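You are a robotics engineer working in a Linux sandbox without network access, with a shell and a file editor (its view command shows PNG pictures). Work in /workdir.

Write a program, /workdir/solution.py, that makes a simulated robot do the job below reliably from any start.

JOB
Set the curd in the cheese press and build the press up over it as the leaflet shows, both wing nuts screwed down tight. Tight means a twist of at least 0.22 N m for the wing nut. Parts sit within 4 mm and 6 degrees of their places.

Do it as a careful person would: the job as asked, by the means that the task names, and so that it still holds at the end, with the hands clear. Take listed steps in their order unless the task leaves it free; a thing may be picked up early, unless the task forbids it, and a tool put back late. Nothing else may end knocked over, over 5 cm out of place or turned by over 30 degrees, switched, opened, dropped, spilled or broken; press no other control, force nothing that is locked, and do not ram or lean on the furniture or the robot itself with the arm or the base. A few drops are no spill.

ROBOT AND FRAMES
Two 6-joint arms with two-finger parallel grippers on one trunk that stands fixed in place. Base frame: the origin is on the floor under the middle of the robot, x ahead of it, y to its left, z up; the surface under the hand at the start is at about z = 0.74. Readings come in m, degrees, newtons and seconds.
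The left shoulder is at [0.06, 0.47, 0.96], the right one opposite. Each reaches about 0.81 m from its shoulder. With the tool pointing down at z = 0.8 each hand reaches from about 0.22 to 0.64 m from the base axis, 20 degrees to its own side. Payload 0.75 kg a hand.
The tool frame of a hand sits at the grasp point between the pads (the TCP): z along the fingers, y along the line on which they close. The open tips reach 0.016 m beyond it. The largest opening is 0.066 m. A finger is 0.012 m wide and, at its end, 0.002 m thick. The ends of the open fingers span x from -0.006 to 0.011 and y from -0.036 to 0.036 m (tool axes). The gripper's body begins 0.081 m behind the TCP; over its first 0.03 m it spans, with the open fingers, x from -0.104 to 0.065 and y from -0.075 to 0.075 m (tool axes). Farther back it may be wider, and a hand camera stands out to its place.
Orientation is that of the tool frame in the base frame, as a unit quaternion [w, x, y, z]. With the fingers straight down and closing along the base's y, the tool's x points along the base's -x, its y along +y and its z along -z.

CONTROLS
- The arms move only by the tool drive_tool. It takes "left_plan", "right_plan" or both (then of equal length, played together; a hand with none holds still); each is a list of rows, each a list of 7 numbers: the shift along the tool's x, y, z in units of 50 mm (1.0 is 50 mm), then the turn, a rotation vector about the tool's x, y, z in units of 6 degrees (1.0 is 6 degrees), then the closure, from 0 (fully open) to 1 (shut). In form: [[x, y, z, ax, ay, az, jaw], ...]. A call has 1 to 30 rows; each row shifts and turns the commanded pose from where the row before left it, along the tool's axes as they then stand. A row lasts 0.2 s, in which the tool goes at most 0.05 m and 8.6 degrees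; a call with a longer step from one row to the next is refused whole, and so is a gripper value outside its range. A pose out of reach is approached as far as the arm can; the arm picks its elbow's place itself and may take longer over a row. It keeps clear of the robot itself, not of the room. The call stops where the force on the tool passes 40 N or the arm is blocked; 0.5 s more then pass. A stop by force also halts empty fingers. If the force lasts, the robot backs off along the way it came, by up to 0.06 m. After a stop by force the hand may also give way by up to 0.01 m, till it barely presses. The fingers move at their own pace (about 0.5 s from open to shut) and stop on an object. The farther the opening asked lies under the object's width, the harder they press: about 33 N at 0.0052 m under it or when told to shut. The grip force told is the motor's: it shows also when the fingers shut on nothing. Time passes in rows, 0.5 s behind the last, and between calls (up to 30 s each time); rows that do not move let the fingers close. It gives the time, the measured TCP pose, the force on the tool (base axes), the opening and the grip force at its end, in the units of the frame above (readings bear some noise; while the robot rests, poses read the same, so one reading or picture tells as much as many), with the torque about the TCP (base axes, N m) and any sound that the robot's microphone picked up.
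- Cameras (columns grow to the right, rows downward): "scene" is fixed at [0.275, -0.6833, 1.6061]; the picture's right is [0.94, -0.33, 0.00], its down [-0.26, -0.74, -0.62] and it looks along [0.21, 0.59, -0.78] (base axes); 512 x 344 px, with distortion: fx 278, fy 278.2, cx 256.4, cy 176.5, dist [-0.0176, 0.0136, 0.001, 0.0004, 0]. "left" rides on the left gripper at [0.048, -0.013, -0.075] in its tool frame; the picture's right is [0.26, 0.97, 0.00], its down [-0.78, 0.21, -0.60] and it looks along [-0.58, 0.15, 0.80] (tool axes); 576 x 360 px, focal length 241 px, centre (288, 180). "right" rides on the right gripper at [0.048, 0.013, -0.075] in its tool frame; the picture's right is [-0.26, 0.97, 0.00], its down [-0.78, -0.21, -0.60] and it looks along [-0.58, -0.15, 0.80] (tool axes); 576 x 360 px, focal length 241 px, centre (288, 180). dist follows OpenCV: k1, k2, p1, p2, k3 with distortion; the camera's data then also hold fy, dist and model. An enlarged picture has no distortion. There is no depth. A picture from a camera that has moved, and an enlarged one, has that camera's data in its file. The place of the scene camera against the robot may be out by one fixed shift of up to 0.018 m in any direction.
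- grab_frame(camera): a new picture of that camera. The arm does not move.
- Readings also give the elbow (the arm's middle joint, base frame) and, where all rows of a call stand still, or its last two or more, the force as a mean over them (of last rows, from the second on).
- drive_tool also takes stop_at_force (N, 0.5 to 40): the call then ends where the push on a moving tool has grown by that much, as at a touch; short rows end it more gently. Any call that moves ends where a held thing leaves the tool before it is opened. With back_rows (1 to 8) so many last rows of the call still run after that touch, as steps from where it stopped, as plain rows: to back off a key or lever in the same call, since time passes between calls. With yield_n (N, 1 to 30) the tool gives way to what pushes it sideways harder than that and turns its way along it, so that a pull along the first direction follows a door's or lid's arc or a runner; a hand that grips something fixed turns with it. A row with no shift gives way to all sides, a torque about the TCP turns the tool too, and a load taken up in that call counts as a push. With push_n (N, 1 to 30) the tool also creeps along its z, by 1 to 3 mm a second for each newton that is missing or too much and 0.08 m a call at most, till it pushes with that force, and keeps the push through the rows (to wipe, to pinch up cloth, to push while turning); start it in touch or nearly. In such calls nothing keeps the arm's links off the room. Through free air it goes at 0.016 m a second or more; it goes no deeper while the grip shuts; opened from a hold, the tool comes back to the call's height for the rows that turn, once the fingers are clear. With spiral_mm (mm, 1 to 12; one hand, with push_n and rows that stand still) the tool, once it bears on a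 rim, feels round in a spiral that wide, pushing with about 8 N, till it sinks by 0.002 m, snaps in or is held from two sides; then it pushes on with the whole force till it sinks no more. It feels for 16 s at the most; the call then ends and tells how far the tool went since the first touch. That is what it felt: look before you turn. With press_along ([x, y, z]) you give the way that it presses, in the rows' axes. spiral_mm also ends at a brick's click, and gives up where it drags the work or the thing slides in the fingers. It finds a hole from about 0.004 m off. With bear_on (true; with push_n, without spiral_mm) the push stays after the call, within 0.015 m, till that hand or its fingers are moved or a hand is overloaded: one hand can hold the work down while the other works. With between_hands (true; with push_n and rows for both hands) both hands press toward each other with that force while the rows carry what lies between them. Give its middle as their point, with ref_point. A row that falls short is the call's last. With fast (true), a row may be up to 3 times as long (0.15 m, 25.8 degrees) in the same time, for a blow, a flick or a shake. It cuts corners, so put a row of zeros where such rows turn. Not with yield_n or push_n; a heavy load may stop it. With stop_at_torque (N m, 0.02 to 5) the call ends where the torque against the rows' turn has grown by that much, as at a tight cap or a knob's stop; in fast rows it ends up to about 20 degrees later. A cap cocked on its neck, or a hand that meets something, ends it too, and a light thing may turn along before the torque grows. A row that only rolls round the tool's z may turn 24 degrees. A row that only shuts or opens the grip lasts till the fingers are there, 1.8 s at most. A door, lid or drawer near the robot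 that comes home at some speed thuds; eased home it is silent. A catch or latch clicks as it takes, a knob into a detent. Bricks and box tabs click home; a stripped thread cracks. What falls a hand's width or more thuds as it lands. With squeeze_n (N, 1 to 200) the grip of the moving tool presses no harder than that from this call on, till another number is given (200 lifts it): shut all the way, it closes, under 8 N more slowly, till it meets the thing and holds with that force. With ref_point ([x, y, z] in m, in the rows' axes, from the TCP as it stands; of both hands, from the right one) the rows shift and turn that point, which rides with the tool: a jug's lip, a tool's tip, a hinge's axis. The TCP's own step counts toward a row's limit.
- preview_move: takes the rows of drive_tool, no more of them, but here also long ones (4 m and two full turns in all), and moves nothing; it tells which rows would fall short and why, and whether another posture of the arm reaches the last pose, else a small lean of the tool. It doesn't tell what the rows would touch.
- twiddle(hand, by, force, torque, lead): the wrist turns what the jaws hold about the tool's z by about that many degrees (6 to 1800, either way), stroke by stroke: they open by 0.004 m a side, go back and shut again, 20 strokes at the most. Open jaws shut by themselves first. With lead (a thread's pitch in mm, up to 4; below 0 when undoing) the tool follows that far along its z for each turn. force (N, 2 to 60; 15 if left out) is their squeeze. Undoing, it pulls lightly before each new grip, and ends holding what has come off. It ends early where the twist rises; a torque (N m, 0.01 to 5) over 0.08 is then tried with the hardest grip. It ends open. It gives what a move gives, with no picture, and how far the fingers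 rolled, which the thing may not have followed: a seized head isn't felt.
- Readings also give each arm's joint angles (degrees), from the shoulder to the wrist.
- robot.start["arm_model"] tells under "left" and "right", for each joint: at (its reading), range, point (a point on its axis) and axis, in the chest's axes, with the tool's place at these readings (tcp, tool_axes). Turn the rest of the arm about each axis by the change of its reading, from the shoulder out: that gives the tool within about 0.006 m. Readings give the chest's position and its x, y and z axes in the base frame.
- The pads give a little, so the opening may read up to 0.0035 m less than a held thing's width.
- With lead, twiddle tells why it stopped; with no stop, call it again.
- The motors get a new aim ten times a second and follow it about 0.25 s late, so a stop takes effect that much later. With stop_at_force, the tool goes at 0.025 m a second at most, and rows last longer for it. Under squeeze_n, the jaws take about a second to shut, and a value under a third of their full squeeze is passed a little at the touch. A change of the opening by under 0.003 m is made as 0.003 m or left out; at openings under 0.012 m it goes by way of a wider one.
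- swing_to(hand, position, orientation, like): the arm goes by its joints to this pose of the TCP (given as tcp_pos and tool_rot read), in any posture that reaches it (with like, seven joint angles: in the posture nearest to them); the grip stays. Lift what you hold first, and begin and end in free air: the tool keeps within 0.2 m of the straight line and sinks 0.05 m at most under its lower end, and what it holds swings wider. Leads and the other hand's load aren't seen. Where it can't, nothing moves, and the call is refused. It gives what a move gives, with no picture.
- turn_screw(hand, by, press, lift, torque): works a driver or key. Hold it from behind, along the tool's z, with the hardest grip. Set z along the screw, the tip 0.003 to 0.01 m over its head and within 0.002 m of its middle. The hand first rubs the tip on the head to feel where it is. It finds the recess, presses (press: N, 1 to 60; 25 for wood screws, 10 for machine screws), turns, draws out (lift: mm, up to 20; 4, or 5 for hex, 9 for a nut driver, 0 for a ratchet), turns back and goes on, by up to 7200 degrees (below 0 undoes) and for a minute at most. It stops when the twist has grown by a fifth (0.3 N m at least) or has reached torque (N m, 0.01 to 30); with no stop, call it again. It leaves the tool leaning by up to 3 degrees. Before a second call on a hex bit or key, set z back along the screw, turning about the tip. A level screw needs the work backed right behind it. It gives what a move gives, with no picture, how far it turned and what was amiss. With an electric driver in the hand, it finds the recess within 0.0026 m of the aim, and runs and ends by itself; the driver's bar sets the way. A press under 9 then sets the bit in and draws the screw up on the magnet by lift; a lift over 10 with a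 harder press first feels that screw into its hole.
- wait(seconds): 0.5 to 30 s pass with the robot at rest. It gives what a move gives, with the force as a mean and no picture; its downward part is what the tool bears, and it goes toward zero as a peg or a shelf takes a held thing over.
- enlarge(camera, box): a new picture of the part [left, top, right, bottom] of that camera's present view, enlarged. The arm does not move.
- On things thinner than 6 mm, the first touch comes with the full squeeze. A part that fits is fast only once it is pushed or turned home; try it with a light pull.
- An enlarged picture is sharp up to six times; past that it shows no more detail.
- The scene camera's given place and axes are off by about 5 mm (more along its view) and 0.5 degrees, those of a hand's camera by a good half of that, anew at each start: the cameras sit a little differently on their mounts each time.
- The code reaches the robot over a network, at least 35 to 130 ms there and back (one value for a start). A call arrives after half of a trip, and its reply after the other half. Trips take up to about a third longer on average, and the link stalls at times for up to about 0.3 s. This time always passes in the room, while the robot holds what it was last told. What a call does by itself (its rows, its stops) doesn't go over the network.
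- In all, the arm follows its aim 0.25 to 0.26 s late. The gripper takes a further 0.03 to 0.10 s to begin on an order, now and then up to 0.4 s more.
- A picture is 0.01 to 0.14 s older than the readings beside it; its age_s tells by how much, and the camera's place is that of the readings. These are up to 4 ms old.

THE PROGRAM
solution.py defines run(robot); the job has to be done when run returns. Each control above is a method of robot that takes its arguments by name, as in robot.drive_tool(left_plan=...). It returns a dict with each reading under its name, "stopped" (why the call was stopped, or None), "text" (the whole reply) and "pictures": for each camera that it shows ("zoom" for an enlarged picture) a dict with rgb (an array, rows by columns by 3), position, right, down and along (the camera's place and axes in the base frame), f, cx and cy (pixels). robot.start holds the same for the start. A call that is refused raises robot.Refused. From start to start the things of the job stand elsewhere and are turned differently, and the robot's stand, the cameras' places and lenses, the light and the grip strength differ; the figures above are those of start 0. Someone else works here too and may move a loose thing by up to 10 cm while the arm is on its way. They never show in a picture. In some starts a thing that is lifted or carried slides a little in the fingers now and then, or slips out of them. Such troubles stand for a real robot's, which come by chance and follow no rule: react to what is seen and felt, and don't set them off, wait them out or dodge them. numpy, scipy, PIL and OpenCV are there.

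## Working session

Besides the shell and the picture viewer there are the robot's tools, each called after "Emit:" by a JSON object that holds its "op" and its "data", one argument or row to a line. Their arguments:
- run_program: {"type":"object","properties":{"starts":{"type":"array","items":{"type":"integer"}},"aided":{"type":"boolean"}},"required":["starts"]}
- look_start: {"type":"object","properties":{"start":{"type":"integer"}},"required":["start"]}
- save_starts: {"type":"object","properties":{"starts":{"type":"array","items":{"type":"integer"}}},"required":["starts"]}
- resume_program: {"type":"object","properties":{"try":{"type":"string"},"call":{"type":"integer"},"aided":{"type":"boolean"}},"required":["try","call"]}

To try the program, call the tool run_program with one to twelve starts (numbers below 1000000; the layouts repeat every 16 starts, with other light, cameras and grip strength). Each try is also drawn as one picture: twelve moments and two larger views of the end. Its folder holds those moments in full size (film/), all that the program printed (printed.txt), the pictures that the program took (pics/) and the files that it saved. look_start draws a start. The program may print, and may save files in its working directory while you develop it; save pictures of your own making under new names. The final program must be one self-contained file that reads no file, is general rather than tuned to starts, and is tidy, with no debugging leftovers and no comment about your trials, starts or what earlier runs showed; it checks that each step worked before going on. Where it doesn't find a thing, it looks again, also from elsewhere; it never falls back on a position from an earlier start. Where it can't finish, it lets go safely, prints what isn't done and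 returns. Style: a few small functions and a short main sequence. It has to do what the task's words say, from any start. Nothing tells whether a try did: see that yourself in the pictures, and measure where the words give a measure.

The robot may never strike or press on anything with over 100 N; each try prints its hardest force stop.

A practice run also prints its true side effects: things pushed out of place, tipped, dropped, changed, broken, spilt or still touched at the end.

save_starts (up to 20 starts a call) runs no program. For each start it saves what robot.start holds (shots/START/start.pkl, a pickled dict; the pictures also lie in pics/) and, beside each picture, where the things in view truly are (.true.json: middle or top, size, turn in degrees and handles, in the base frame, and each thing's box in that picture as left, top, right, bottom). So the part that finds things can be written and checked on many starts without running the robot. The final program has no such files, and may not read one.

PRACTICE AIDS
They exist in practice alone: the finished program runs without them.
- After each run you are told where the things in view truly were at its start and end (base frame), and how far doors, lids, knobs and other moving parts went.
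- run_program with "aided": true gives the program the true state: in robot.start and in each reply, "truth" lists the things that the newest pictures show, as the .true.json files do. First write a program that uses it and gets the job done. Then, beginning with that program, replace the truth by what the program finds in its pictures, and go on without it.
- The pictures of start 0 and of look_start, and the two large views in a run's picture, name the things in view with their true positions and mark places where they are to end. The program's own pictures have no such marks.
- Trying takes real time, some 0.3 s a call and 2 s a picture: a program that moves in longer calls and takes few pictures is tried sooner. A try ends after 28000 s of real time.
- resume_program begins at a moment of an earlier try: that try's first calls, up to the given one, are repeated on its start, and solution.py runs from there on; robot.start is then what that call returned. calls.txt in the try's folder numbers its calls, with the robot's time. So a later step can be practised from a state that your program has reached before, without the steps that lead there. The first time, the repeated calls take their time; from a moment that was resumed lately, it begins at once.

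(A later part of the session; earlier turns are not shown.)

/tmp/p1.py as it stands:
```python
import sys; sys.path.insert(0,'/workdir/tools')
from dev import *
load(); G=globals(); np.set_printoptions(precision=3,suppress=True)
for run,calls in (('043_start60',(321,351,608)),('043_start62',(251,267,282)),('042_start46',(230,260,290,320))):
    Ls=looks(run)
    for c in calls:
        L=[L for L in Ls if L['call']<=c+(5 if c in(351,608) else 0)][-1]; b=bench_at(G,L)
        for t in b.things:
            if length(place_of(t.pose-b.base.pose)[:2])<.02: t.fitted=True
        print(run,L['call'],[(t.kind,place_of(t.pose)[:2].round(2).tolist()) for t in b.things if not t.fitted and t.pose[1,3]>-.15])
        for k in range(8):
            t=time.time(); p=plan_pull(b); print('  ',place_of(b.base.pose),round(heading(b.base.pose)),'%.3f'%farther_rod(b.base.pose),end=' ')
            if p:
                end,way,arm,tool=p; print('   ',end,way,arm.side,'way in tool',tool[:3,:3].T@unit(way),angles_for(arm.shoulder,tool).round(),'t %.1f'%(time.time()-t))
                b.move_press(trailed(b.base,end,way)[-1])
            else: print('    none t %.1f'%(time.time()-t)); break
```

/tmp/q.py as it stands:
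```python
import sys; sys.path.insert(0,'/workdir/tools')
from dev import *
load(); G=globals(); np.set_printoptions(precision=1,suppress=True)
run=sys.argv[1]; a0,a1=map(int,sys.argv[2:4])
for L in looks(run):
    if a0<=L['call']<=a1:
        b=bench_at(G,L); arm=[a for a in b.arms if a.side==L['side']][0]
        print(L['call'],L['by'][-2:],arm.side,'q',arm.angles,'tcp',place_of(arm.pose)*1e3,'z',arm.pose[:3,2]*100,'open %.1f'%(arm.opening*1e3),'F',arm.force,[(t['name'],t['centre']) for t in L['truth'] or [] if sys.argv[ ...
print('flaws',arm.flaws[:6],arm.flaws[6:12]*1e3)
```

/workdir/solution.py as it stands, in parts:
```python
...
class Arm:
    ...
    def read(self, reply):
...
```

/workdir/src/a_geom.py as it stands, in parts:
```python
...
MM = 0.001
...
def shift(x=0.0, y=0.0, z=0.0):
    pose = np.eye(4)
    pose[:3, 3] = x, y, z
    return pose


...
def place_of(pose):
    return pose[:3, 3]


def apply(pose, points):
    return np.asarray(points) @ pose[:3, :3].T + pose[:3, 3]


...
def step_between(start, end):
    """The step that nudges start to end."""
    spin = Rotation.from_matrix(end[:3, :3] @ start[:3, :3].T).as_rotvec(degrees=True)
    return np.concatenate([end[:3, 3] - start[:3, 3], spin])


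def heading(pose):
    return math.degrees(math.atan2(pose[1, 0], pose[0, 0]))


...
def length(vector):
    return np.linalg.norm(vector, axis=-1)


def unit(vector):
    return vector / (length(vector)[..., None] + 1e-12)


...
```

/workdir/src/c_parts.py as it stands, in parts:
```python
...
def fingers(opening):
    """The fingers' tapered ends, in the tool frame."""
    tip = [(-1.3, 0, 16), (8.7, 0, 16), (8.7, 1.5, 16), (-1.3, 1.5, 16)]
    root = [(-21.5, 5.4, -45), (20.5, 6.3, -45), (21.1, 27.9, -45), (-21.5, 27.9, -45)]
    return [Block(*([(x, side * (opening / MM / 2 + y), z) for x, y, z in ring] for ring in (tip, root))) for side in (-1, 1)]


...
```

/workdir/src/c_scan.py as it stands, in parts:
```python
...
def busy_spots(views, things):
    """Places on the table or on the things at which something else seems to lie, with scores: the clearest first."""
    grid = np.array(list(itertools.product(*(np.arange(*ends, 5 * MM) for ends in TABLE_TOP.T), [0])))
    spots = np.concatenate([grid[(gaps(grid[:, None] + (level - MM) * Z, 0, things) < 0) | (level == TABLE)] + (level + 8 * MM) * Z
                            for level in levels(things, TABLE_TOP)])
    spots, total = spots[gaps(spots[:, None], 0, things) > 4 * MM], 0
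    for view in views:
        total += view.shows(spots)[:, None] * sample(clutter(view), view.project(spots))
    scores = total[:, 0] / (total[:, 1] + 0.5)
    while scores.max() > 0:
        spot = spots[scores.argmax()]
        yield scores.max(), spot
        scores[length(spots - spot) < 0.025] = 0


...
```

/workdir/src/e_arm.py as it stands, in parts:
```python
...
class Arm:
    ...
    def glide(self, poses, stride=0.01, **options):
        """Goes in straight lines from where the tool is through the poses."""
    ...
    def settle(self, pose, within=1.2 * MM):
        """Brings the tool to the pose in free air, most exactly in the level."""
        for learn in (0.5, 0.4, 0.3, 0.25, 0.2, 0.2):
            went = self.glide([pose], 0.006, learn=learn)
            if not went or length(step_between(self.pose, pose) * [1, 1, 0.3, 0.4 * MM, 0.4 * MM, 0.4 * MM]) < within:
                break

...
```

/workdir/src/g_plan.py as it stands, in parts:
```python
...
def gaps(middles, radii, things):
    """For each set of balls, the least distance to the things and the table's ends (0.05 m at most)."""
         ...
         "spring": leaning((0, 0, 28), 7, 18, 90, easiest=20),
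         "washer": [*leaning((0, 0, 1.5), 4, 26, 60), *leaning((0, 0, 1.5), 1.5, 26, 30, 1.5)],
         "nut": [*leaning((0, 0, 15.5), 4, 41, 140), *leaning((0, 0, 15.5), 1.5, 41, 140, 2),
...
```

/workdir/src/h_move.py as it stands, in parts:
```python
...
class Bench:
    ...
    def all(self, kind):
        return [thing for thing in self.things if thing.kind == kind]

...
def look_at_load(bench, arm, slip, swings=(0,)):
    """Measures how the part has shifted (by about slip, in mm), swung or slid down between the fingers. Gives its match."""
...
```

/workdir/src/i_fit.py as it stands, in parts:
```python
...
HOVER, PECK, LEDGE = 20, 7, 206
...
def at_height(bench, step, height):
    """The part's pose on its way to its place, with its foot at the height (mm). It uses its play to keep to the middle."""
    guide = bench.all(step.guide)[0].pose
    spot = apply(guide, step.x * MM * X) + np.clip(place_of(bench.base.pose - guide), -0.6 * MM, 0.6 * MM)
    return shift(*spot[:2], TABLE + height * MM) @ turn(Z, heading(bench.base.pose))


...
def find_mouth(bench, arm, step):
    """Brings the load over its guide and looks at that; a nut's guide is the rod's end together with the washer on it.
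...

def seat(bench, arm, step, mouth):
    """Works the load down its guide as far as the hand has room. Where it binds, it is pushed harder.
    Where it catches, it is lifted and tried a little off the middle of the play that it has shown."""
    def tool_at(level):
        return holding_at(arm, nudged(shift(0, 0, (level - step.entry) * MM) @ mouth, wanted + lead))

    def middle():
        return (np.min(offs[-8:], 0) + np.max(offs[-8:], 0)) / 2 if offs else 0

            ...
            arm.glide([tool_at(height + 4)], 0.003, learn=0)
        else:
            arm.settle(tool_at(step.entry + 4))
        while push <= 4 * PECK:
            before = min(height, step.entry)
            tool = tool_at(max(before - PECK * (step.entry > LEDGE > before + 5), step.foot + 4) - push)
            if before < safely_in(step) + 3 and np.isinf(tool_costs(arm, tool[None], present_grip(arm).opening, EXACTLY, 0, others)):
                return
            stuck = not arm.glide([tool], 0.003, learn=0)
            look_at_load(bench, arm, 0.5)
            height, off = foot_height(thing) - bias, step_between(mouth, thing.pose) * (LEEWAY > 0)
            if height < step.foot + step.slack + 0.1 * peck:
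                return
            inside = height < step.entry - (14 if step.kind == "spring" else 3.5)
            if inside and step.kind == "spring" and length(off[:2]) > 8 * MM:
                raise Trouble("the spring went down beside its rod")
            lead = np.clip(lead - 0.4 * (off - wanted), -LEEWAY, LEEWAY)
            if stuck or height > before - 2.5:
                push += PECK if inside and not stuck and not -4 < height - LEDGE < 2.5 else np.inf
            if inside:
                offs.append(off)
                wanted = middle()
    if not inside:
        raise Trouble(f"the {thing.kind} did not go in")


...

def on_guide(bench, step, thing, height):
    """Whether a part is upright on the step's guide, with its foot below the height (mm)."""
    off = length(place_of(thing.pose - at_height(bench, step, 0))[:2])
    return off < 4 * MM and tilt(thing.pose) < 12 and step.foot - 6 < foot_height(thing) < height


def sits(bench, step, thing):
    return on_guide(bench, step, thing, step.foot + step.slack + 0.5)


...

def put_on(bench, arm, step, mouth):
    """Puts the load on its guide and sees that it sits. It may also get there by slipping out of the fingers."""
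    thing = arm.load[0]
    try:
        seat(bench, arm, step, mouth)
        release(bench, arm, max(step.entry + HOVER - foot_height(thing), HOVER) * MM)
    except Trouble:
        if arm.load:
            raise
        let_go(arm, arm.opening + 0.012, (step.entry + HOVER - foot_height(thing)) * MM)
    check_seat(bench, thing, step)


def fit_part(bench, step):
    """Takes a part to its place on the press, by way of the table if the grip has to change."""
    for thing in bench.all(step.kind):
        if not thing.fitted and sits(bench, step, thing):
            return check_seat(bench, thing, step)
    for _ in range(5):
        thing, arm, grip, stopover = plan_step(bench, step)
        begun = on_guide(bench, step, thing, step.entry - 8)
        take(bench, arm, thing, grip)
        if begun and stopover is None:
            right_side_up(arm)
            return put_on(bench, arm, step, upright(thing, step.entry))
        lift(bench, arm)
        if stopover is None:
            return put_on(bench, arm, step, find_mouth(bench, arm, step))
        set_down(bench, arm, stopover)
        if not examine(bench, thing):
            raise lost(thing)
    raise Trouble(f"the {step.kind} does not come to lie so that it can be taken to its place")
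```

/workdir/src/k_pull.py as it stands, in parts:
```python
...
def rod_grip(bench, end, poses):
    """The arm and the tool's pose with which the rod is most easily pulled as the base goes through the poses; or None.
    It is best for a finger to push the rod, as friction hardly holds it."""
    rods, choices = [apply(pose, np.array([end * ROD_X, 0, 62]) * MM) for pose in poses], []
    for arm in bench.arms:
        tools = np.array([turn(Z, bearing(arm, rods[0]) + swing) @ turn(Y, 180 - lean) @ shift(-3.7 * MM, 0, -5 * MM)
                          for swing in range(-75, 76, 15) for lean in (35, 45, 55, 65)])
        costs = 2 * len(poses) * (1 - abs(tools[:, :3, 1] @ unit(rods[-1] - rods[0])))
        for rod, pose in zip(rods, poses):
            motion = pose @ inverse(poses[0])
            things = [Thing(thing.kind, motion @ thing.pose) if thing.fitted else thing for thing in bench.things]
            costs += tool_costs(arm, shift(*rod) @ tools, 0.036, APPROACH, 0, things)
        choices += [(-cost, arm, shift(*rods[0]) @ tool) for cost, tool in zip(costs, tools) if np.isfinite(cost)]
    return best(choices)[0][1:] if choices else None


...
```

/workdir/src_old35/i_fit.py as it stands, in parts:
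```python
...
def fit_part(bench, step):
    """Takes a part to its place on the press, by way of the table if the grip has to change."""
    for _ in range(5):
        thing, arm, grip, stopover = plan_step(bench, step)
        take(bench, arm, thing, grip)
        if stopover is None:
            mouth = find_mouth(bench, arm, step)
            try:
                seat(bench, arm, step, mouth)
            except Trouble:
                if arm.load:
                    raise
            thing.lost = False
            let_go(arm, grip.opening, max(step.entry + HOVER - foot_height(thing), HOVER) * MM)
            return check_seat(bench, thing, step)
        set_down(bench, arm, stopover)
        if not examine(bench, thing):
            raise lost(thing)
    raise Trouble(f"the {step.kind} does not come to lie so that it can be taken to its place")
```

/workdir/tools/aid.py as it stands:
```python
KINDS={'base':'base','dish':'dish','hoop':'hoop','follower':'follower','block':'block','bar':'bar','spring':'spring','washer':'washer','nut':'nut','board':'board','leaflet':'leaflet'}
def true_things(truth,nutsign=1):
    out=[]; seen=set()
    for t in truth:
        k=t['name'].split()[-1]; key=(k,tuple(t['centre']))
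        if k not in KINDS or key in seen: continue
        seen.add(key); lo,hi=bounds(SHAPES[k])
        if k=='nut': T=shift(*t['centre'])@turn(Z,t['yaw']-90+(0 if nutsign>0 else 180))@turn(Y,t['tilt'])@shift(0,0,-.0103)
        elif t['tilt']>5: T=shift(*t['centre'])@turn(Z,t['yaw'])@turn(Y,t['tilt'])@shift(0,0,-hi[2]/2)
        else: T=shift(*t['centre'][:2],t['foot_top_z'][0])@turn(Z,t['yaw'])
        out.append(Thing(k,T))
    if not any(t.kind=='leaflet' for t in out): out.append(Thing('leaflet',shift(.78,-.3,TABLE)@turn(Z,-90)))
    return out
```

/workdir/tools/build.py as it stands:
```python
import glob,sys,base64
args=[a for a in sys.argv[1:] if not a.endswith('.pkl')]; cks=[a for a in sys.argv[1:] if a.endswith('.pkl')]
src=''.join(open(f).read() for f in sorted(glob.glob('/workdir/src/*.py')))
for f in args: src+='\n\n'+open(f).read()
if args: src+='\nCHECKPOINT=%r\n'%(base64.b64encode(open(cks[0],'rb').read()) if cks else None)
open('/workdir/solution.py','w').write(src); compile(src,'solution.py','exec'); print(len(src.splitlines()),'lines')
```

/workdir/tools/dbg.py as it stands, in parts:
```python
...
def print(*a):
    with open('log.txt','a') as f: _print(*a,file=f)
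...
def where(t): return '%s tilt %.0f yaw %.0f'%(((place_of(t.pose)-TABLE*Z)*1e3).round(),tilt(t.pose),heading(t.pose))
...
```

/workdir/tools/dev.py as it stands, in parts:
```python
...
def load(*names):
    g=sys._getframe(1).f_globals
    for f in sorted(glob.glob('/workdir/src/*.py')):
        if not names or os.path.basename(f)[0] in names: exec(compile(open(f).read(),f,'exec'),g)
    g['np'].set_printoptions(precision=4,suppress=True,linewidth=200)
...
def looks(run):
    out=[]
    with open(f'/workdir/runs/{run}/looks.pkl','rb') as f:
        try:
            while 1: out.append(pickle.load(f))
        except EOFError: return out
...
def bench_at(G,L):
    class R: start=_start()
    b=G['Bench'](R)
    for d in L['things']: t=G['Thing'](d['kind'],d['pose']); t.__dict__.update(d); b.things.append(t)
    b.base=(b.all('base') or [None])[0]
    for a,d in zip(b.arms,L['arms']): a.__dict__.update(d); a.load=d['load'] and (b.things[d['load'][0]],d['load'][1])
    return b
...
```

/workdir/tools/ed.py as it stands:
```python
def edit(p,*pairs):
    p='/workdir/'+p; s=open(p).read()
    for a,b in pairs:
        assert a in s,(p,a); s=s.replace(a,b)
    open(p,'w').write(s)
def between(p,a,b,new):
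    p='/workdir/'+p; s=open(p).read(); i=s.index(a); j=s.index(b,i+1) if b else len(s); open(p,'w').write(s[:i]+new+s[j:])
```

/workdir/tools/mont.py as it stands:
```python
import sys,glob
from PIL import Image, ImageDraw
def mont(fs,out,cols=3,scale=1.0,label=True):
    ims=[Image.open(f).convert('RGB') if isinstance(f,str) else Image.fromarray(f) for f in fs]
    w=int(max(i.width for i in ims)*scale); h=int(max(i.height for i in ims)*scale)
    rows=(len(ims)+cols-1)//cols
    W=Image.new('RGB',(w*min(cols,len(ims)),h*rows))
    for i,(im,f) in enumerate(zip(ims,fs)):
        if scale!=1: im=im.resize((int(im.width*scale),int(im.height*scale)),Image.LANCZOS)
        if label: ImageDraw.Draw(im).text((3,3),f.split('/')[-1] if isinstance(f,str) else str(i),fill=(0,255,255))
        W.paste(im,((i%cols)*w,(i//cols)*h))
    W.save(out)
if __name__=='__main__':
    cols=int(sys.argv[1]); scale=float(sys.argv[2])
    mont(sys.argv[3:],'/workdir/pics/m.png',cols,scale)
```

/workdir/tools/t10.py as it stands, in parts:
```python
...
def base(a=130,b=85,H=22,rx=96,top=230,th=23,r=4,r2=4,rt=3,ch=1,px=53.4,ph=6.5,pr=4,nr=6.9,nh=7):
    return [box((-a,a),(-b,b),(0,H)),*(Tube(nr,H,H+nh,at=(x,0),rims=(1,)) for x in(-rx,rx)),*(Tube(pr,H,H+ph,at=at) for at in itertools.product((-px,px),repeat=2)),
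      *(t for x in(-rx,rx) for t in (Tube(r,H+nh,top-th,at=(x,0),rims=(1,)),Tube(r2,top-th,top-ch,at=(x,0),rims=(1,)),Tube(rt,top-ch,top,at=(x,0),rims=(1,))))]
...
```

```bash
cd /workdir; cat > /tmp/e3.py <<'E'
import sys; sys.path.insert(0,'/workdir/tools')
from ed import *
edit('src/k_pull.py',
('''    It is best for a finger to push the rod, as friction hardly holds it."""''','''    A finger has to push the rod, as friction hardly holds it."""'''),
('''        costs = 2 * len(poses) * (1 - abs(tools[:, :3, 1] @ unit(rods[-1] - rods[0])))
''','''        pushing = abs(tools[:, :3, 1] @ unit(rods[-1] - rods[0]))
        costs = np.where(pushing > 0.8, 6 * (1 - pushing), np.inf)
'''))
edit('src/i_fit.py',
('''            stuck = not arm.glide([tool], 0.003, learn=0)
            look_at_load(bench, arm, 0.5)
''','''            stuck, unswung = not arm.glide([tool], 0.003, learn=0), thing.pose
            look_at_load(bench, arm, 0.5)
'''),
('''            if stuck or height > before - 2.5:
                push += PECK if inside and not stuck and not -4 < height - LEDGE < 2.5 else np.inf
            if inside:
                offs.append(off)
                wanted = middle()
''','''            if stuck or not inside or -4 < height - LEDGE < 2.5:
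                push = np.inf if stuck or height > before - 1.2 else push
            elif height > before - 2.5:
                push += PECK
            if inside:
                offs.append(off)
                wanted = middle()
            elif step.kind == "washer":
                mouth = toward_rod(mouth, unswung, thing.pose)
'''),
('''def seat(bench''','''def toward_rod(mouth, before, after):
    """The mouth, corrected by how a part has tipped on it: the rod stands under the side that has risen."""
    risen = np.cross(Z, step_between(before, after)[3:])
    beyond = place_of(after - mouth) @ unit(risen) + 1.5 * MM
    return shift(*unit(risen) * np.clip(beyond, 0, 1.5 * MM) * (length(risen) > 2.5)) @ mouth


def seat(bench'''),
('''def put_on(bench, arm, step, mouth):
    """Puts the load on its guide and sees that it sits. It may also get there by slipping out of the fingers."""
    thing = arm.load[0]
    try:
        seat(bench, arm, step, mouth)
''','''def put_on(bench, arm, step, mouth, skew=np.zeros(3)):
    """Puts the load on its guide, which the arm finds off by the skew, and sees that it sits. It may also get there by slipping.
    What stands under the bars has play, and is drawn to the base's middle."""
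    thing = arm.load[0]
    try:
        seat(bench, arm, step, mouth)
        if step.guide != "base":
            arm.settle(shift(*(place_of(bench.base.pose - thing.pose) + skew)[:2]) @ arm.pose)
'''),
('''            return put_on(bench, arm, step, find_mouth(bench, arm, step))
''','''            mouth = find_mouth(bench, arm, step)
            return put_on(bench, arm, step, mouth, place_of(mouth - at_height(bench, step, 0)))
'''),
('''    off = length(place_of(thing.pose - at_height(bench, step, 0))[:2])
    return off < 4 * MM and tilt''','''    off = length((place_of(thing.pose) - apply(bench.base.pose, step.x * MM * X))[:2])
    return off < leeway * MM and tilt'''),
('''def on_guide(bench, step, thing, height):
    """Whether a part is upright on the step's guide, with its foot below the height (mm)."""''','''def on_guide(bench, step, thing, height, leeway):
    """Whether a part is upright on the step's guide, with its foot below the height and within the leeway of its line (mm)."""'''),
('step.foot + step.slack + 0.5)','step.foot + step.slack + 0.5, 4)'),
('step.entry - 8)','step.entry - 8, 4 if step.x else 6)'))
E
python3 /tmp/e3.py; OMP_NUM_THREADS=1 python3 /tmp/p1.py; grep -h "sighted \(dish\|hoop\|follower\|block\)" runs/04[23]_start*/log.txt | awk '{print $2,$5,$6,$7,$8}' | tr '\n' ';'
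```

```text
043_start60 321 [('bar', [0.4, -0.12]), ('nut', [0.32, 0.03]), ('block', [0.23, 0.01])]
   [0.549 0.026 0.74 ] 7 0.727     -1 [-0.026  0.07   0.   ] left way in tool [ 0.091  0.987 -0.129] [ -65.   67.   54.   64.   62. -110.] t 2.0
   [0.523 0.072 0.74 ] -8 0.693     -1 [-0.016  0.089  0.   ] left way in tool [-0.038  0.998  0.054] [ -64.   56.   77.   70.   59. -124.] t 1.7
   [0.499 0.133 0.74 ] -25 0.647     -1 [-0.066  0.012  0.   ] left way in tool [-0.148 -0.966  0.212] [-19.  53.  84. -61.  69. 134.] t 1.0
   [0.435 0.15  0.74 ] -22 0.585     -1 [-0.075  0.     0.   ] left way in tool [-0.146 -0.967  0.209] [-21.  42. 109. -76.  57. 145.] t 1.0
   [0.363 0.158 0.74 ] -17 0.520     none t 0.7
043_start60 356 [('bar', [0.4, -0.12]), ('nut', [0.32, 0.03]), ('block', [0.23, 0.01])]
   [0.515 0.075 0.74 ] -15 0.690     -1 [0.    0.075 0.   ] left way in tool [ 0.006  1.    -0.009] [ -62.   50.   92.   86.   46. -131.] t 1.1
   [0.506 0.127 0.74 ] -29 0.657     -1 [-0.074  0.013  0.   ] left way in tool [-0.141 -0.969  0.201] [-19.  54.  82. -61.  69. 133.] t 0.7
   [0.436 0.147 0.74 ] -25 0.588     -1 [-0.075  0.     0.   ] left way in tool [-0.143 -0.969  0.204] [-20.  43. 109. -76.  57. 145.] t 0.7
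   [0.364 0.156 0.74 ] -19 0.524     none t 0.6
043_start60 612 [('nut', [0.32, 0.03]), ('spring', [0.26, 0.04])]
   [0.514 0.075 0.74 ] -15 0.689     -1 [0.    0.075 0.   ] left way in tool [ 0.006  1.    -0.009] [ -62.   49.   92.   86.   46. -131.] t 1.1
   [0.505 0.127 0.74 ] -29 0.657     -1 [-0.074  0.013  0.   ] left way in tool [-0.141 -0.969  0.201] [-19.  54.  83. -61.  69. 133.] t 0.7
   [0.435 0.147 0.74 ] -25 0.587     -1 [-0.075  0.     0.   ] left way in tool [-0.143 -0.969  0.204] [-20.  42. 109. -76.  57. 145.] t 0.8
   [0.363 0.157 0.74 ] -19 0.523     none t 0.6
043_start62 251 [('follower', [0.55, 0.51]), ('spring', [0.26, 0.1]), ('spring', [0.26, -0.02]), ('block', [0.26, 0.51])]
   [0.456 0.035 0.74 ] 162 0.673     1 [0.   0.08 0.  ] left way in tool [-0.071  0.992  0.101] [ -72.   53.   85.   72.   58. -129.] t 1.5
   [0.445 0.092 0.74 ] 147 0.634     1 [-0.023  0.063  0.   ] left way in tool [-0.083  0.99   0.118] [ -68.   51.   89.   61.   68. -136.] t 0.9
   [0.414 0.145 0.74 ] 139 0.576     -1 [-0.056  0.021  0.   ] right way in tool [-0.121  0.977  0.173] [ 44.  72.  45.  66.  34. -86.] t 0.9
   [0.364 0.172 0.74 ] 134 0.521     none t 0.8
043_start62 267 [('follower', [0.55, 0.51]), ('spring', [0.26, 0.1]), ('spring', [0.26, -0.02]), ('block', [0.26, 0.51])]
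   [0.447 0.083 0.74 ] 149 0.641     1 [-0.013  0.074  0.   ] left way in tool [-0.022  0.999  0.031] [ -69.   47.   98.   74.   57. -137.] t 0.9
   [0.423 0.142 0.74 ] 138 0.585     -1 [-0.074  0.013  0.   ] right way in tool [-0.015  1.     0.021] [ 43.  72.  44.  65.  34. -86.] t 0.8
   [0.361 0.166 0.74 ] 128 0.523     none t 0.7
043_start62 282 [('follower', [0.55, 0.51]), ('spring', [0.26, 0.1]), ('spring', [0.26, -0.02]), ('block', [0.26, 0.51])]
   [0.437 0.118 0.74 ] 139 0.611     -1 [-0.078  0.045  0.   ] right way in tool [-0.19   0.943  0.272] [ 41.  70.  48.  68.  33. -89.] t 0.8
   [0.364 0.168 0.74 ] 134 0.524     none t 0.6
042_start46 227 [('hoop', [0.52, 0.25]), ('follower', [0.55, 0.51]), ('spring', [0.26, 0.1]), ('spring', [0.26, -0.01]), ('block', [0.26, 0.51])]
   [0.456 0.034 0.74 ] 162 0.673     none t 0.9
042_start46 253 [('follower', [0.55, 0.51]), ('spring', [0.26, 0.1]), ('spring', [0.26, -0.01]), ('block', [0.26, 0.51])]
   [0.456 0.034 0.74 ] 162 0.673     1 [0.   0.08 0.  ] left way in tool [-0.07   0.993  0.1  ] [ -72.   53.   84.   72.   58. -129.] t 1.4
   [0.445 0.091 0.74 ] 147 0.634     1 [-0.023  0.063  0.   ] left way in tool [-0.082  0.99   0.117] [ -68.   51.   88.   61.   68. -136.] t 0.8
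   [0.414 0.144 0.74 ] 139 0.576     -1 [-0.056  0.021  0.   ] right way in tool [-0.121  0.977  0.173] [ 44.  72.  45.  66.  34. -87.] t 0.8
   [0.363 0.171 0.74 ] 134 0.521     none t 0.6
042_start46 282 [('follower', [0.55, 0.51]), ('spring', [0.26, 0.1]), ('spring', [0.26, -0.01]), ('block', [0.26, 0.51])]
   [0.441 0.089 0.74 ] 146 0.633     1 [-0.012  0.066  0.   ] left way in tool [-0.029  0.999  0.042] [ -69.   46.  100.   75.   57. -139.] t 0.8
   [0.419 0.144 0.74 ] 136 0.581     -1 [-0.074  0.013  0.   ] right way in tool [-0.018  0.999  0.026] [ 43.  71.  46.  67.  34. -87.] t 0.8
   [0.358 0.168 0.74 ] 126 0.519     none t 0.7
042_start46 317 [('follower', [0.55, 0.51]), ('spring', [0.26, 0.1]), ('spring', [0.26, -0.01]), ('block', [0.26, 0.51])]
   [0.429 0.103 0.74 ] 140 0.616     -1 [-0.026  0.045  0.   ] right way in tool [-0.321  0.829  0.458] [ 44.  63.  62.  87.  16. -98.] t 0.9
   [0.399 0.143 0.74 ] 144 0.566     -1 [-0.029  0.034  0.   ] left way in tool [ 0.162 -0.924 -0.347] [-23.  73.  49. -67.  80. 121.] t 0.8
   [0.367 0.174 0.74 ] 147 0.521     none t 0.6
dish [-1.3 -1.1 26. ];hoop [-1.2 -1.7 30.4] tilt;follower [-0.6 -1.8 78.6] tilt;block [-1.7 -1.7 92.5] tilt;dish [ 0.5 -2.2 26.5];hoop [ 1.4 -1.3 30.1];follower [-0.8 -0.7 78.4] tilt;block [-1.3 -1.2 92. ];dish [-1. 0.9 26.6] tilt;hoop [-1.2 -0.3 30.3] tilt;follower [ 1.6 0.6 77.6];block [ 1.7 1. 92.6];dish [-0.1 1.8 27. ];hoop [-1.2 1.5 30.3] tilt;follower [ 2. -0.6 79.2];block [ 0.6 -0.4 92.8];dish [-0.7 -1.9 26.3] tilt;hoop [-0.8 -1.5 30.6] tilt;follower [ 1.4 -0.2 78.8];block [-0.7 -0.4 92.3] tilt;dish [-1.1 1. 26.4] tilt;dish [-0.1 -1.9 26.1] tilt;hoop [-0.9 -1.5 30.9] tilt;follower [ 0.3 -1.8 78.6];block [-2.1 -2.6 92.5] tilt;dish [-0.4 -1.6 26.1] tilt;hoop [ 0.3 -1. 31.3];follower [ 1.2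 -2.3 78.2];block [-2.2 1.1 92.2] tilt;block [-4.6 2.7 92.4] tilt;block [-1.6 1. 92.7] tilt;dish [-1.1 1.7 26.9] tilt;hoop [-1.7 0.8 30.8] tilt;follower [-0.9 0.6 79.2] tilt;block [-0.5 -0.2 91.8] tilt;dish [-0.1 2.2 25.3] tilt;hoop [-0.7 2.7 30.2] tilt;follower [ 2.1 -0.1 77.6];block [ 0.7 -0.9 92.5];dish [-1.8 -0.7 26.4] tilt;hoop [-0.8 -2.4 30.8] tilt;follower [ 1. -2.5 77.6];block [ 2.4 -1.8 92.6];
```

```bash
cd /workdir; sed -i 's/        if step.guide != "base":/        if step.kind in ("follower", "block"):/' src/i_fit.py; python3 - <<'E'
import sys; sys.path.insert(0,'/workdir/tools')
from ed import *
edit('src/c_scan.py',('spots, total = spots[gaps(spots[:, None], 0, things) > 4 * MM], 0','spots, total = spots[(gaps(spots[:, None], 0, things) > 4 * MM) & (spots[:, 0] > 0.222)], 0'))
E
grep -E "^  o[0-9]+ " runs/043_start73/log.txt | awk '$NF>=917 && $NF<=960' | cut -c1-120; OMP_NUM_THREADS=1 python3 /tmp/q.py 043_start73 917 958 nut | cut -c1-260; sed -n '918,930p' runs/043_start73/calls.txt | cut -c1-200
```

```text
  o236 nut match 0.55 step [-0.72 -0.2   0.11 -0.04 -0.05 -0.27] call 921
  o237 nut match 0.53 step [-0.19 -0.19  0.13  0.02 -0.   -1.75] call 923
  o239 base match 0.63 step [ 0.75  1.24  0.02  0.21 -0.66  0.25] call 933
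  o241 board match 0.66 step [ 7.29  7.91  0.33  0.23 -0.    2.51] call 937
  o243 nut match 0.68 step [-0.05  0.56 -0.13  4.5  -1.86  0.02] call 947
  o244 nut match 0.61 step [-1.16  0.58  0.08 -0.03 -0.    1.27] call 950
  o245 nut match 0.61 step [-0.53  0.17  0.3  -0.   -0.01  1.05] call 953
921 ['take', 'come_near'] right q [-27.2  16.2 133.4  52.   30.7 -67.7] tcp [ 336.3 -522.   814.7] z [ 32.9  28.4 -90.1] open 49.0 F [1.7 0.1 3.7] [('wing nut', [0.352, -0.5, 0.748]), ('wing nut', [0.37, 0.003, 0.973])]
923 ['take', 'come_near'] right q [-24.7  23.9 133.1  62.6  26.3 -78. ] tcp [ 341.7 -513.4  782.8] z [ 31.3  29.  -90.5] open 49.0 F [-6.   1.6  3.4] [('wing nut', [0.352, -0.5, 0.748]), ('wing nut', [0.37, 0.003, 0.973])]
931 ['close_finds', 'views_of'] right q [  23.7   52.5   31.9   19.4  104.  -134.5] tcp [ 501.8 -206.   988.8] z [-26.8  23.4 -93.5] open 48.6 F [-13.8  -6.5  -3.6] [('wing nut', [0.362, -0.491, 0.748]), ('wing nut', [0.37, 0.003, 0.973])]
933 ['close_finds', 'views_of'] right q [ 47.9 -22.  131.3  17.4  39.   16.8] tcp [ 216.7 -240.9  979.8] z [ 21.9  52.3 -82.4] open 48.6 F [5.8 4.  2.8] [('wing nut', [0.362, -0.491, 0.748]), ('wing nut', [0.37, 0.003, 0.973])]
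935 ['close_finds', 'views_of'] right q [ -12.7  -15.   144.3   39.6   25.3 -156.9] tcp [ 316.8 -472.4  900.1] z [ 53.9  15.9 -82.7] open 48.6 F [1.3 0.5 3.9] [('wing nut', [0.362, -0.491, 0.748]), ('wing nut', [0.37, 0.003, 0.973])]
937 ['close_finds', 'views_of'] right q [ 12.4  44.5  58.9   3.5 107.4   1.6] tcp [ 452.1 -372.4  937.2] z [-51.2  -5.3 -85.8] open 48.6 F [-12.2  -2.9  -1.9] [('wing nut', [0.362, -0.491, 0.748]), ('wing nut', [0.37, 0.003, 0.973])]
939 ['survey', 'tile_view'] right q [ -4.1  -5.2 112.1  -0.7  75.6  -8.9] tcp [ 309.6 -490.9  977.8] z [ -4.4  -0.9 -99.9] open 48.6 F [7.4 1.1 2. ] [('wing nut', [0.362, -0.491, 0.748]), ('wing nut', [0.37, 0.003, 0.973])]
941 ['survey', 'tile_view'] right q [ -5.1  25.   79.3   0.7 101.4  -6.4] tcp [ 391.8 -497.6  983. ] z [-43.2   5.  -90.1] open 48.6 F [-9.3  1.5 -1.9] [('wing nut', [0.362, -0.491, 0.748]), ('wing nut', [0.37, 0.003, 0.973])]
943 ['survey', 'tile_view'] right q [ -4.7  14.8  88.4  -0.6  95.  -12.7] tcp [ 366.5 -497.9  997.3] z [-31.2   1.5 -95. ] open 48.6 F [ 8.9 -1.1  1.4] [('wing nut', [0.362, -0.491, 0.748]), ('wing nut', [0.37, 0.003, 0.973])]
945 ['close_finds', 'views_of'] right q [ 44.7   2.2 125.5 -30.2  61.9 102.2] tcp [ 285.9 -371.   903.7] z [ 24.5 -38.  -89.2] open 48.6 F [ 6.4  4.2 -1.4] [('wing nut', [0.362, -0.491, 0.748]), ('wing nut', [0.37, 0.003, 0.973])]
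947 ['close_finds', 'views_of'] right q [-2.5 34.4 87.5 -0.7 85.3 -4.1] tcp [ 395.7 -487.6  876.1] z [-45.7   0.7 -88.9] open 48.6 F [-9.1  0.8  0.5] [('wing nut', [0.362, -0.491, 0.748]), ('wing nut', [0.37, 0.003, 0.973])]
950 ['take', 'come_near'] right q [ 22.1  19.  137.9 -76.6  31.6 108. ] tcp [ 340.3 -466.5  806.8] z [ 39.7 -38.9 -83.1] open 48.6 F [ 4.8  1.7 -2.6] [('wing nut', [0.362, -0.491, 0.748]), ('wing nut', [0.37, 0.003, 0.973])]
953 ['take', 'come_near'] right q [ 18.   26.6 137.4 -92.5  29.2 120.5] tcp [ 348.6 -479.   778.4] z [ 39.9 -38.3 -83.3] open 48.6 F [ 2.7 -0.4  3.8] [('wing nut', [0.362, -0.491, 0.748]), ('wing nut', [0.37, 0.003, 0.973])]
flaws [ 0.4  0.3 -0.5 -1.8 -0.2 -3.3] [-0.1 -0.5 -0.2  0.4 -1.9 -6.7]
918 1834.0 s drive_tool
919 1838.0 s drive_tool
920 1842.4 s drive_tool
921 1842.5 s enlarge
922 1844.6 s drive_tool
923 1844.7 s enlarge
924 1846.1 s drive_tool
925 1847.7 s drive_tool
926 1849.1 s drive_tool
927 1850.6 s drive_tool
928 1852.2 s drive_tool
929 1854.8 s drive_tool
930 1860.6 s drive_tool
```

```bash
cd /workdir; python3 tools/mont.py 3 1 runs/043_start73/o0236_nut.jpg runs/043_start73/o0237_nut.jpg runs/043_start73/o0241_board.jpg runs/043_start73/o0243_nut.jpg runs/043_start73/o0244_nut.jpg runs/043_start73/o0245_nut.jpg; cat > /tmp/p2.py <<'E'
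import sys; sys.path.insert(0,'/workdir/tools')
from dev import *
load(); G=globals(); np.set_printoptions(precision=3,suppress=True)
for L in looks('043_start73'):
    T=[(t['centre'],t['yaw']) for t in L['truth'] or [] if 'board' in t['name']]
    if T and L['call'] in range(780,1000):
        b=bench_at(G,L); print(L['call'],L['by'][-2:],T,[ (place_of(t.pose),round(heading(t.pose))) for t in b.all('board')])
E
OMP_NUM_THREADS=1 python3 /tmp/p2.py | awk 'NR%2'
```

```text
781 ['seat', 'look_at_load'] [([0.411, -0.378, 0.751], -90.0)] [(array([ 0.414, -0.381,  0.74 ]), -90)]
786 ['seat', 'look_at_load'] [([0.411, -0.378, 0.751], -90.0)] [(array([ 0.414, -0.381,  0.74 ]), -90)]
790 ['seat', 'look_at_load'] [([0.411, -0.378, 0.751], -90.0)] [(array([ 0.414, -0.381,  0.74 ]), -90)]
794 ['seat', 'look_at_load'] [([0.411, -0.378, 0.751], -90.0)] [(array([ 0.414, -0.381,  0.74 ]), -90)]
800 ['seat', 'look_at_load'] [([0.411, -0.378, 0.751], -90.0)] [(array([ 0.414, -0.381,  0.74 ]), -90)]
805 ['seat', 'look_at_load'] [([0.411, -0.378, 0.751], -90.0)] [(array([ 0.414, -0.381,  0.74 ]), -90)]
810 ['sight_on_press', 'views_of'] [([0.411, -0.378, 0.751], -90.0)] [(array([ 0.414, -0.381,  0.74 ]), -90)]
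813 ['sight_on_press', 'views_of'] [([0.411, -0.378, 0.751], -90.0)] [(array([ 0.414, -0.381,  0.74 ]), -90)]
820 ['take', 'come_near'] [([0.411, -0.378, 0.751], -90.0)] [(array([ 0.414, -0.381,  0.74 ]), -90)]
835 ['seat', 'look_at_load'] [([0.411, -0.378, 0.751], -90.0)] [(array([ 0.414, -0.381,  0.74 ]), -90)]
851 ['take', 'come_near'] [([0.411, -0.378, 0.751], -90.0)] [(array([ 0.414, -0.381,  0.74 ]), -90)]
861 ['carry', 'look_at_load'] [([0.411, -0.378, 0.751], -90.0)] [(array([ 0.414, -0.381,  0.74 ]), -90)]
865 ['fit_part', 'find_mouth'] [([0.411, -0.378, 0.751], -90.0)] [(array([ 0.414, -0.381,  0.74 ]), -90)]
872 ['seat', 'look_at_load'] [([0.411, -0.378, 0.751], -90.0)] [(array([ 0.414, -0.381,  0.74 ]), -90)]
878 ['sight_on_press', 'views_of'] [([0.411, -0.378, 0.751], -90.0)] [(array([ 0.414, -0.381,  0.74 ]), -90)]
881 ['sight_on_press', 'views_of'] [([0.411, -0.378, 0.751], -90.0)] [(array([ 0.414, -0.381,  0.74 ]), -90)]
886 ['take', 'come_near'] [([0.411, -0.378, 0.751], -90.0)] [(array([ 0.414, -0.381,  0.74 ]), -90)]
897 ['fit_part', 'find_mouth'] [([0.411, -0.378, 0.751], -90.0)] [(array([ 0.414, -0.381,  0.74 ]), -90)]
907 ['seat', 'look_at_load'] [([0.411, -0.378, 0.751], -90.0)] [(array([ 0.414, -0.381,  0.74 ]), -90)]
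923 ['take', 'come_near'] [([0.411, -0.378, 0.751], -90.0)] [(array([ 0.414, -0.381,  0.74 ]), -90)]
933 ['close_finds', 'views_of'] [([0.419, -0.369, 0.751], -88.0)] [(array([ 0.414, -0.381,  0.74 ]), -90)]
937 ['close_finds', 'views_of'] [([0.419, -0.369, 0.751], -88.0)] [(array([ 0.414, -0.381,  0.74 ]), -90)]
941 ['survey', 'tile_view'] [([0.419, -0.369, 0.751], -88.0)] [(array([ 0.421, -0.373,  0.74 ]), -88)]
945 ['close_finds', 'views_of'] [([0.419, -0.369, 0.751], -88.0)] [(array([ 0.421, -0.373,  0.74 ]), -88)]
950 ['take', 'come_near'] [([0.419, -0.369, 0.751], -88.0)] [(array([ 0.421, -0.373,  0.74 ]), -88)]
961 ['close_finds', 'views_of'] [([0.427, -0.366, 0.751], -83.0)] [(array([ 0.421, -0.373,  0.74 ]), -88)]
965 ['close_finds', 'views_of'] [([0.427, -0.366, 0.751], -83.0)] [(array([ 0.421, -0.373,  0.74 ]), -88)]
969 ['survey', 'tile_view'] [([0.427, -0.366, 0.751], -83.0)] [(array([ 0.43 , -0.368,  0.74 ]), -83)]
973 ['survey', 'tile_view'] [([0.427, -0.366, 0.751], -83.0)] [(array([ 0.43 , -0.368,  0.74 ]), -83)]
977 ['close_finds', 'views_of'] [([0.427, -0.366, 0.751], -83.0)] [(array([ 0.43 , -0.368,  0.74 ]), -83)]
982 ['take', 'come_near'] [([0.427, -0.366, 0.751], -83.0)] [(array([ 0.43 , -0.368,  0.74 ]), -83)]
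995 ['close_finds', 'views_of'] [([0.427, -0.366, 0.751], -83.0)] [(array([ 0.43 , -0.368,  0.74 ]), -83)]
```

View /workdir/pics/m.png

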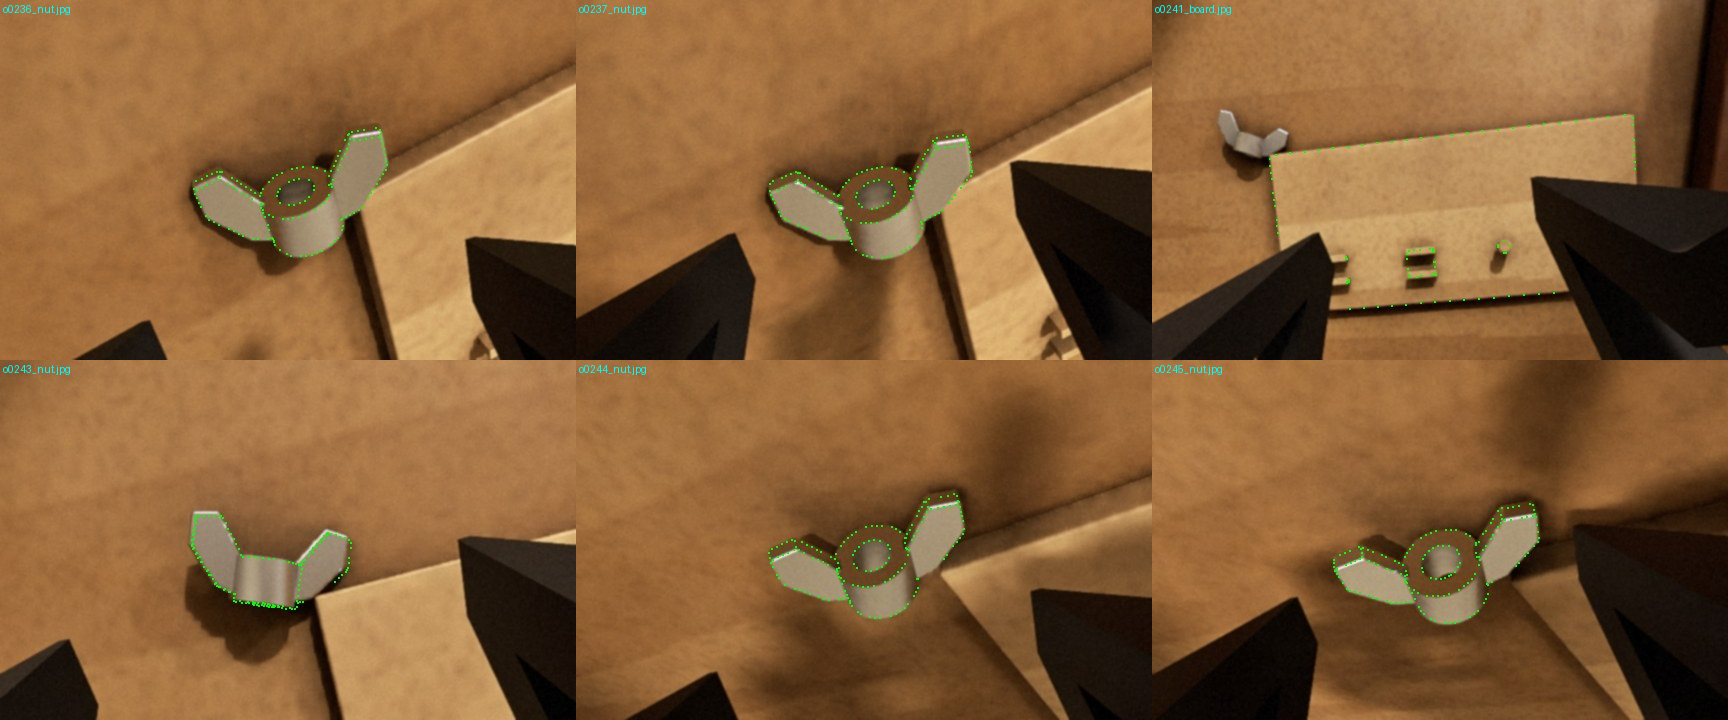

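```bash
cd /workdir; cat tools/t7.py | head -50; cd tools; (OMP_NUM_THREADS=1 timeout 500 python3 t7.py 0 1 2 3 4 5 6 7 > /tmp/a.txt 2>&1 &  OMP_NUM_THREADS=1 timeout 500 python3 t7.py 8 9 10 11 12 13 14 15 > /tmp/b.txt 2>&1; wait); cat /tmp/a.txt /tmp/b.txt | cut -c1-330
```

```text
# offline planner check: python3 tools/t7.py N...
from fake import *
load(); exec(open('/workdir/tools/aid.py').read())
class V:
    def __init__(s): s.screens=[]; s.camera=np.eye(4)
    def of(s,t): return s
def examine(bench,thing): views_of(bench,thing); return True
Arm.view=lambda s,p=None:V(); locate=lambda thing,guesses,*a,**k:(1,guesses[0])
_take=take; _seat=seat; _find=find_mouth
def take(bench,arm,t,grip):
    global line
    line+='%s%d'%(arm.side[0].upper(),round(180-tilt(grip.pose))); og=arm.grip
    def gr(o,**k): robot.width=grip.width-.001 if o==0 else None; og(o,**k)
    arm.grip=gr
    try: _take(bench,arm,t,grip)
    finally: del arm.grip
    line+='(e%d) '%arm.angles[2]
def find_mouth(bench,arm,step):
    global line
    m=_find(bench,arm,step); line+='[e%d] '%arm.angles[2]; return m
def check_seat(bench,thing,step):
    views_of(bench,thing,bench.base); thing.pose=at_height(bench,step,step.foot); thing.fitted=True
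play=lambda a:np.zeros(6)
def setup(n,move=None):
    global robot
    robot=Fake(n,globals()); bench=Bench(robot); bench.keep_above(TALLEST); withdraw(bench); bench.keep_above(0)
    bench.things=true_things(truth(n)); bench.base=bench.all('base')[0]; bench.base.fitted=True; bench.base.pose=on_table(bench.base.pose)
    return bench
if __name__=='__main__':
  for n in map(int,sys.argv[1:]):
    t0=time.time(); line=f'{n}: '; bench=setup(n)
    line+='far %.3f '%farther_rod(bench.base.pose)
    for step in STEPS:
        c=[t for t in bench.things if t.kind==step.kind and not t.fitted]
        if not c: continue
        line+=step.kind+':'; robot.width=None
        try:
            fit_part(bench,step); p=bench.base.pose; bring_within_reach(bench)
            if p is not bench.base.pose: line+='PULL(%.3f %.3f %.0f) '%(*place_of(bench.base.pose)[:2],heading(bench.base.pose))
        except ZeroDivisionError: pass
        except Trouble as e:
            line+='X(%s) '%str(e)[-22:]; c[0].fitted=True; c[0].pose=at_height(bench,step,step.foot)
            for t in c: t.lost=False
            for arm in bench.arms: arm.load=None; arm.__dict__.pop('grip',None)
            withdraw(bench)
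    for x in(ROD_X,-ROD_X):
        r=spanner_arm(bench.arms,apply(bench.base.pose,np.array([x,0,223])*MM)); line+='span:%s '%(r and (r[0].side[0],r[1]),)
    print(line,robot.calls,robot.rows,round(time.time()-t0),flush=True)
0: far 0.554 dish:L0(e111) [e43] hoop:L30(e43) [e56] follower:L20(e75) [e39] block:R10(e64) [e46] bar:R20(e113) [e40] spring:R0(e41) [e42] spring:R40(e54) [e43] bar:R14(e136) R20(e63) [e40] washer:R0(e78) [e47] washer:R40(e73) [e47] nut:R50(e110) [e98] nut:R74(e44) R50(e75) [e60] span:('r', 0) span:('l', 4)  296 2336 48
1: far 0.550 dish:L10(e93) [e41] hoop:L20(e31) [e41] follower:L20(e100) [e34] block:L20(e131) [e31] bar:R10(e128) [e46] spring:R20(e41) [e42] spring:R30(e36) [e49] bar:X(n take it to its place) washer:R0(e96) [e61] washer:R20(e91) [e36] nut:R80(e115) [e74] nut:R40(e108) [e64] span:('r', 0) span:('l', 4)  262 2104 48
2: far 0.552 dish:L0(e108) [e42] hoop:L10(e82) [e36] follower:L20(e103) [e42] block:L20(e108) [e40] bar:R40(e103) [e51] spring:L40(e46) [e49] spring:R20(e48) [e41] bar:R40(e90) [e41] washer:R40(e80) [e33] washer:R10(e104) [e37] nut:R70(e47) [e56] nut:R90(e124) R40(e88) [e78] span:('l', 0) span:('r', 4)  284 2333 32
3: far 0.521 dish:L0(e108) [e57] hoop:L0(e45) [e59] follower:L0(e78) [e39] block:L0(e126) [e36] bar:R30(e88) [e45] spring:R20(e50) [e44] spring:L0(e80) [e47] bar:R30(e133) [e45] washer:R0(e80) [e33] washer:R40(e87) [e27] nut:R70(e44) [e53] nut:R90(e53) R50(e78) [e45] span:('r', 0) span:('l', 0)  280 2215 44
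4: far 0.517 dish:L0(e101) [e64] hoop:L30(e30) [e64] follower:L10(e44) [e64] block:L0(e120) [e48] bar:R30(e85) [e47] spring:R10(e84) [e41] spring:L50(e39) [e61] bar:R30(e105) [e47] washer:R0(e45) [e36] washer:R40(e53) [e29] nut:R40(e62) [e42] nut:R94(e28) R50(e72) [e46] span:('r', 0) span:('l', 0)  279 2256 37
5: far 0.537 dish:L0(e108) [e42] hoop:L0(e50) [e46] follower:L10(e90) [e42] block:L10(e132) [e40] bar:R30(e130) [e45] spring:R10(e69) [e38] spring:L0(e68) [e35] bar:R30(e97) [e37] washer:R10(e94) [e44] washer:R40(e60) [e27] nut:R50(e102) [e89] nut:R80(e58) [e48] span:('r', 0) span:('l', 0)  268 2190 45
6: far 0.530 dish:L0(e105) [e44] hoop:L10(e73) [e43] follower:L20(e88) [e48] block:L20(e126) [e46] bar:R20(e97) [e40] spring:R10(e94) [e41] bar:R20(e111) [e35] washer:R0(e84) [e38] washer:R40(e88) [e44] nut:R40(e104) [e42] nut:R80(e34) [e39] span:('r', 0) span:('l', 0)  236 1982 41
7: far 0.587 dish:L0(e109) [e44] hoop:L40(e38) [e74] follower:L10(e108) [e41] block:L10(e133) [e39] bar:L20(e36) [e44] spring:R30(e55) [e49] spring:R40(e51) L10(e47) [e39] bar:R40(e121) [e35] washer:R20(e81) [e40] washer:R0(e51) L0(e57) [e35] nut:R40(e77) [e69] span:('r', 15) span:('l', 0)  273 2141 38
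8: far 0.563 dish:L0(e103) [e52] hoop:L40(e31) [e69] follower:L20(e46) [e63] block:L10(e121) [e48] bar:R40(e110) [e40] spring:R20(e48) [e42] spring:L0(e90) [e39] bar:R40(e80) [e40] washer:R20(e89) [e50] washer:R50(e71) [e29] nut:R50(e109) [e44] nut:R90(e41) R50(e72) [e25] span:('r', 8) span:('l', 0)  284 2321 40
9: far 0.560 dish:L10(e98) [e42] hoop:L20(e59) [e42] follower:L20(e108) [e32] block:L30(e47) [e35] bar:R0(e131) [e50] spring:R10(e98) [e63] spring:R20(e51) [e41] bar:R10(e138) R0(e127) [e50] washer:R0(e102) [e76] washer:R20(e103) [e49] nut:R80(e130) [e87] nut:R60(e102) [e45] span:('r', 0) span:('l', 8)  275 2067 40
10: far 0.509 dish:L0(e106) [e59] hoop:L40(e34) [e78] follower:L0(e116) [e33] block:L10(e55) [e50] bar:R20(e100) [e49] spring:R0(e49) [e53] spring:R40(e66) [e39] bar:R20(e130) [e49] washer:R0(e86) [e57] washer:R40(e65) [e45] nut:R50(e80) [e58] nut:R110(e36) R40(e122) [e43] span:('r', 0) span:('l', 0)  275 2177 27
11: far 0.507 dish:L10(e83) [e40] hoop:L20(e53) [e42] follower:L30(e100) [e39] block:L30(e60) [e37] bar:R0(e119) [e55] spring:R0(e50) [e35] bar:R0(e136) [e55] washer:R0(e87) [e41] washer:R0(e90) [e61] nut:R40(e73) [e46] nut:R50(e96) [e52] span:('r', 0) span:('r', 0)  231 1850 16
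12: far 0.722 dish:L20(e96) [e46] hoop:L20(e54) [e36] follower:L30(e78) [e39] PULL(0.363 0.160 -16) block:L0(e71) [e80] bar:R0(e72) L10(e57) [e76] spring:R20(e74) L10(e49) [e47] bar:R0(e123) L10(e57) [e76] washer:R50(e88) [e27] washer:R50(e64) [e45] nut:R60(e80) [e40] nut:L90(e66) L40(e90) [e76] span:('l', 0) span:('l', 0)  347 
13: far 0.509 dish:L0(e108) [e43] hoop:L20(e43) [e61] follower:L10(e48) [e38] block:L10(e129) [e36] bar:R20(e91) [e47] spring:L20(e45) [e41] spring:R10(e63) [e41] bar:R20(e114) [e47] washer:R30(e73) [e38] washer:R0(e70) [e53] nut:L50(e53) [e51] span:('l', 0) span:('r', 0)  247 2019 41
14: far 0.676 dish:L0(e121) [e51] hoop:L20(e85) [e40] PULL(0.461 0.036 -18) follower:L10(e79) [e37] PULL(0.363 0.168 -44) block:L0(e137) [e82] bar:R0(e102) L0(e49) [e68] spring:L10(e71) [e45] spring:L10(e81) [e82] bar:R20(e108) L0(e57) [e68] washer:R40(e86) [e30] washer:R60(e86) [e32] nut:R90(e29) [e39] nut:R80(e89) [e40] span:(
15: far 0.563 dish:L0(e102) [e42] hoop:L40(e34) [e60] follower:L20(e56) [e36] block:L20(e94) [e34] bar:R40(e71) [e44] spring:R40(e32) [e77] spring:L20(e57) [e41] bar:R40(e87) [e44] washer:R10(e77) [e37] washer:R50(e63) [e38] nut:R50(e111) [e85] nut:R90(e70) R50(e72) [e36] span:('r', 4) span:('l', 8)  284 2374 28
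```

```bash
cd /workdir; sed -i 's/leaning((0, 0, 1.5), 4, 26, 60)/leaning((0, 0, 1.5), 4, 26, 50)/' src/g_plan.py; python3 tools/build.py tools/dbg.py; python3 -c "import ast;ast.parse(open('solution.py').read())"
```

```text
2142 lines
```

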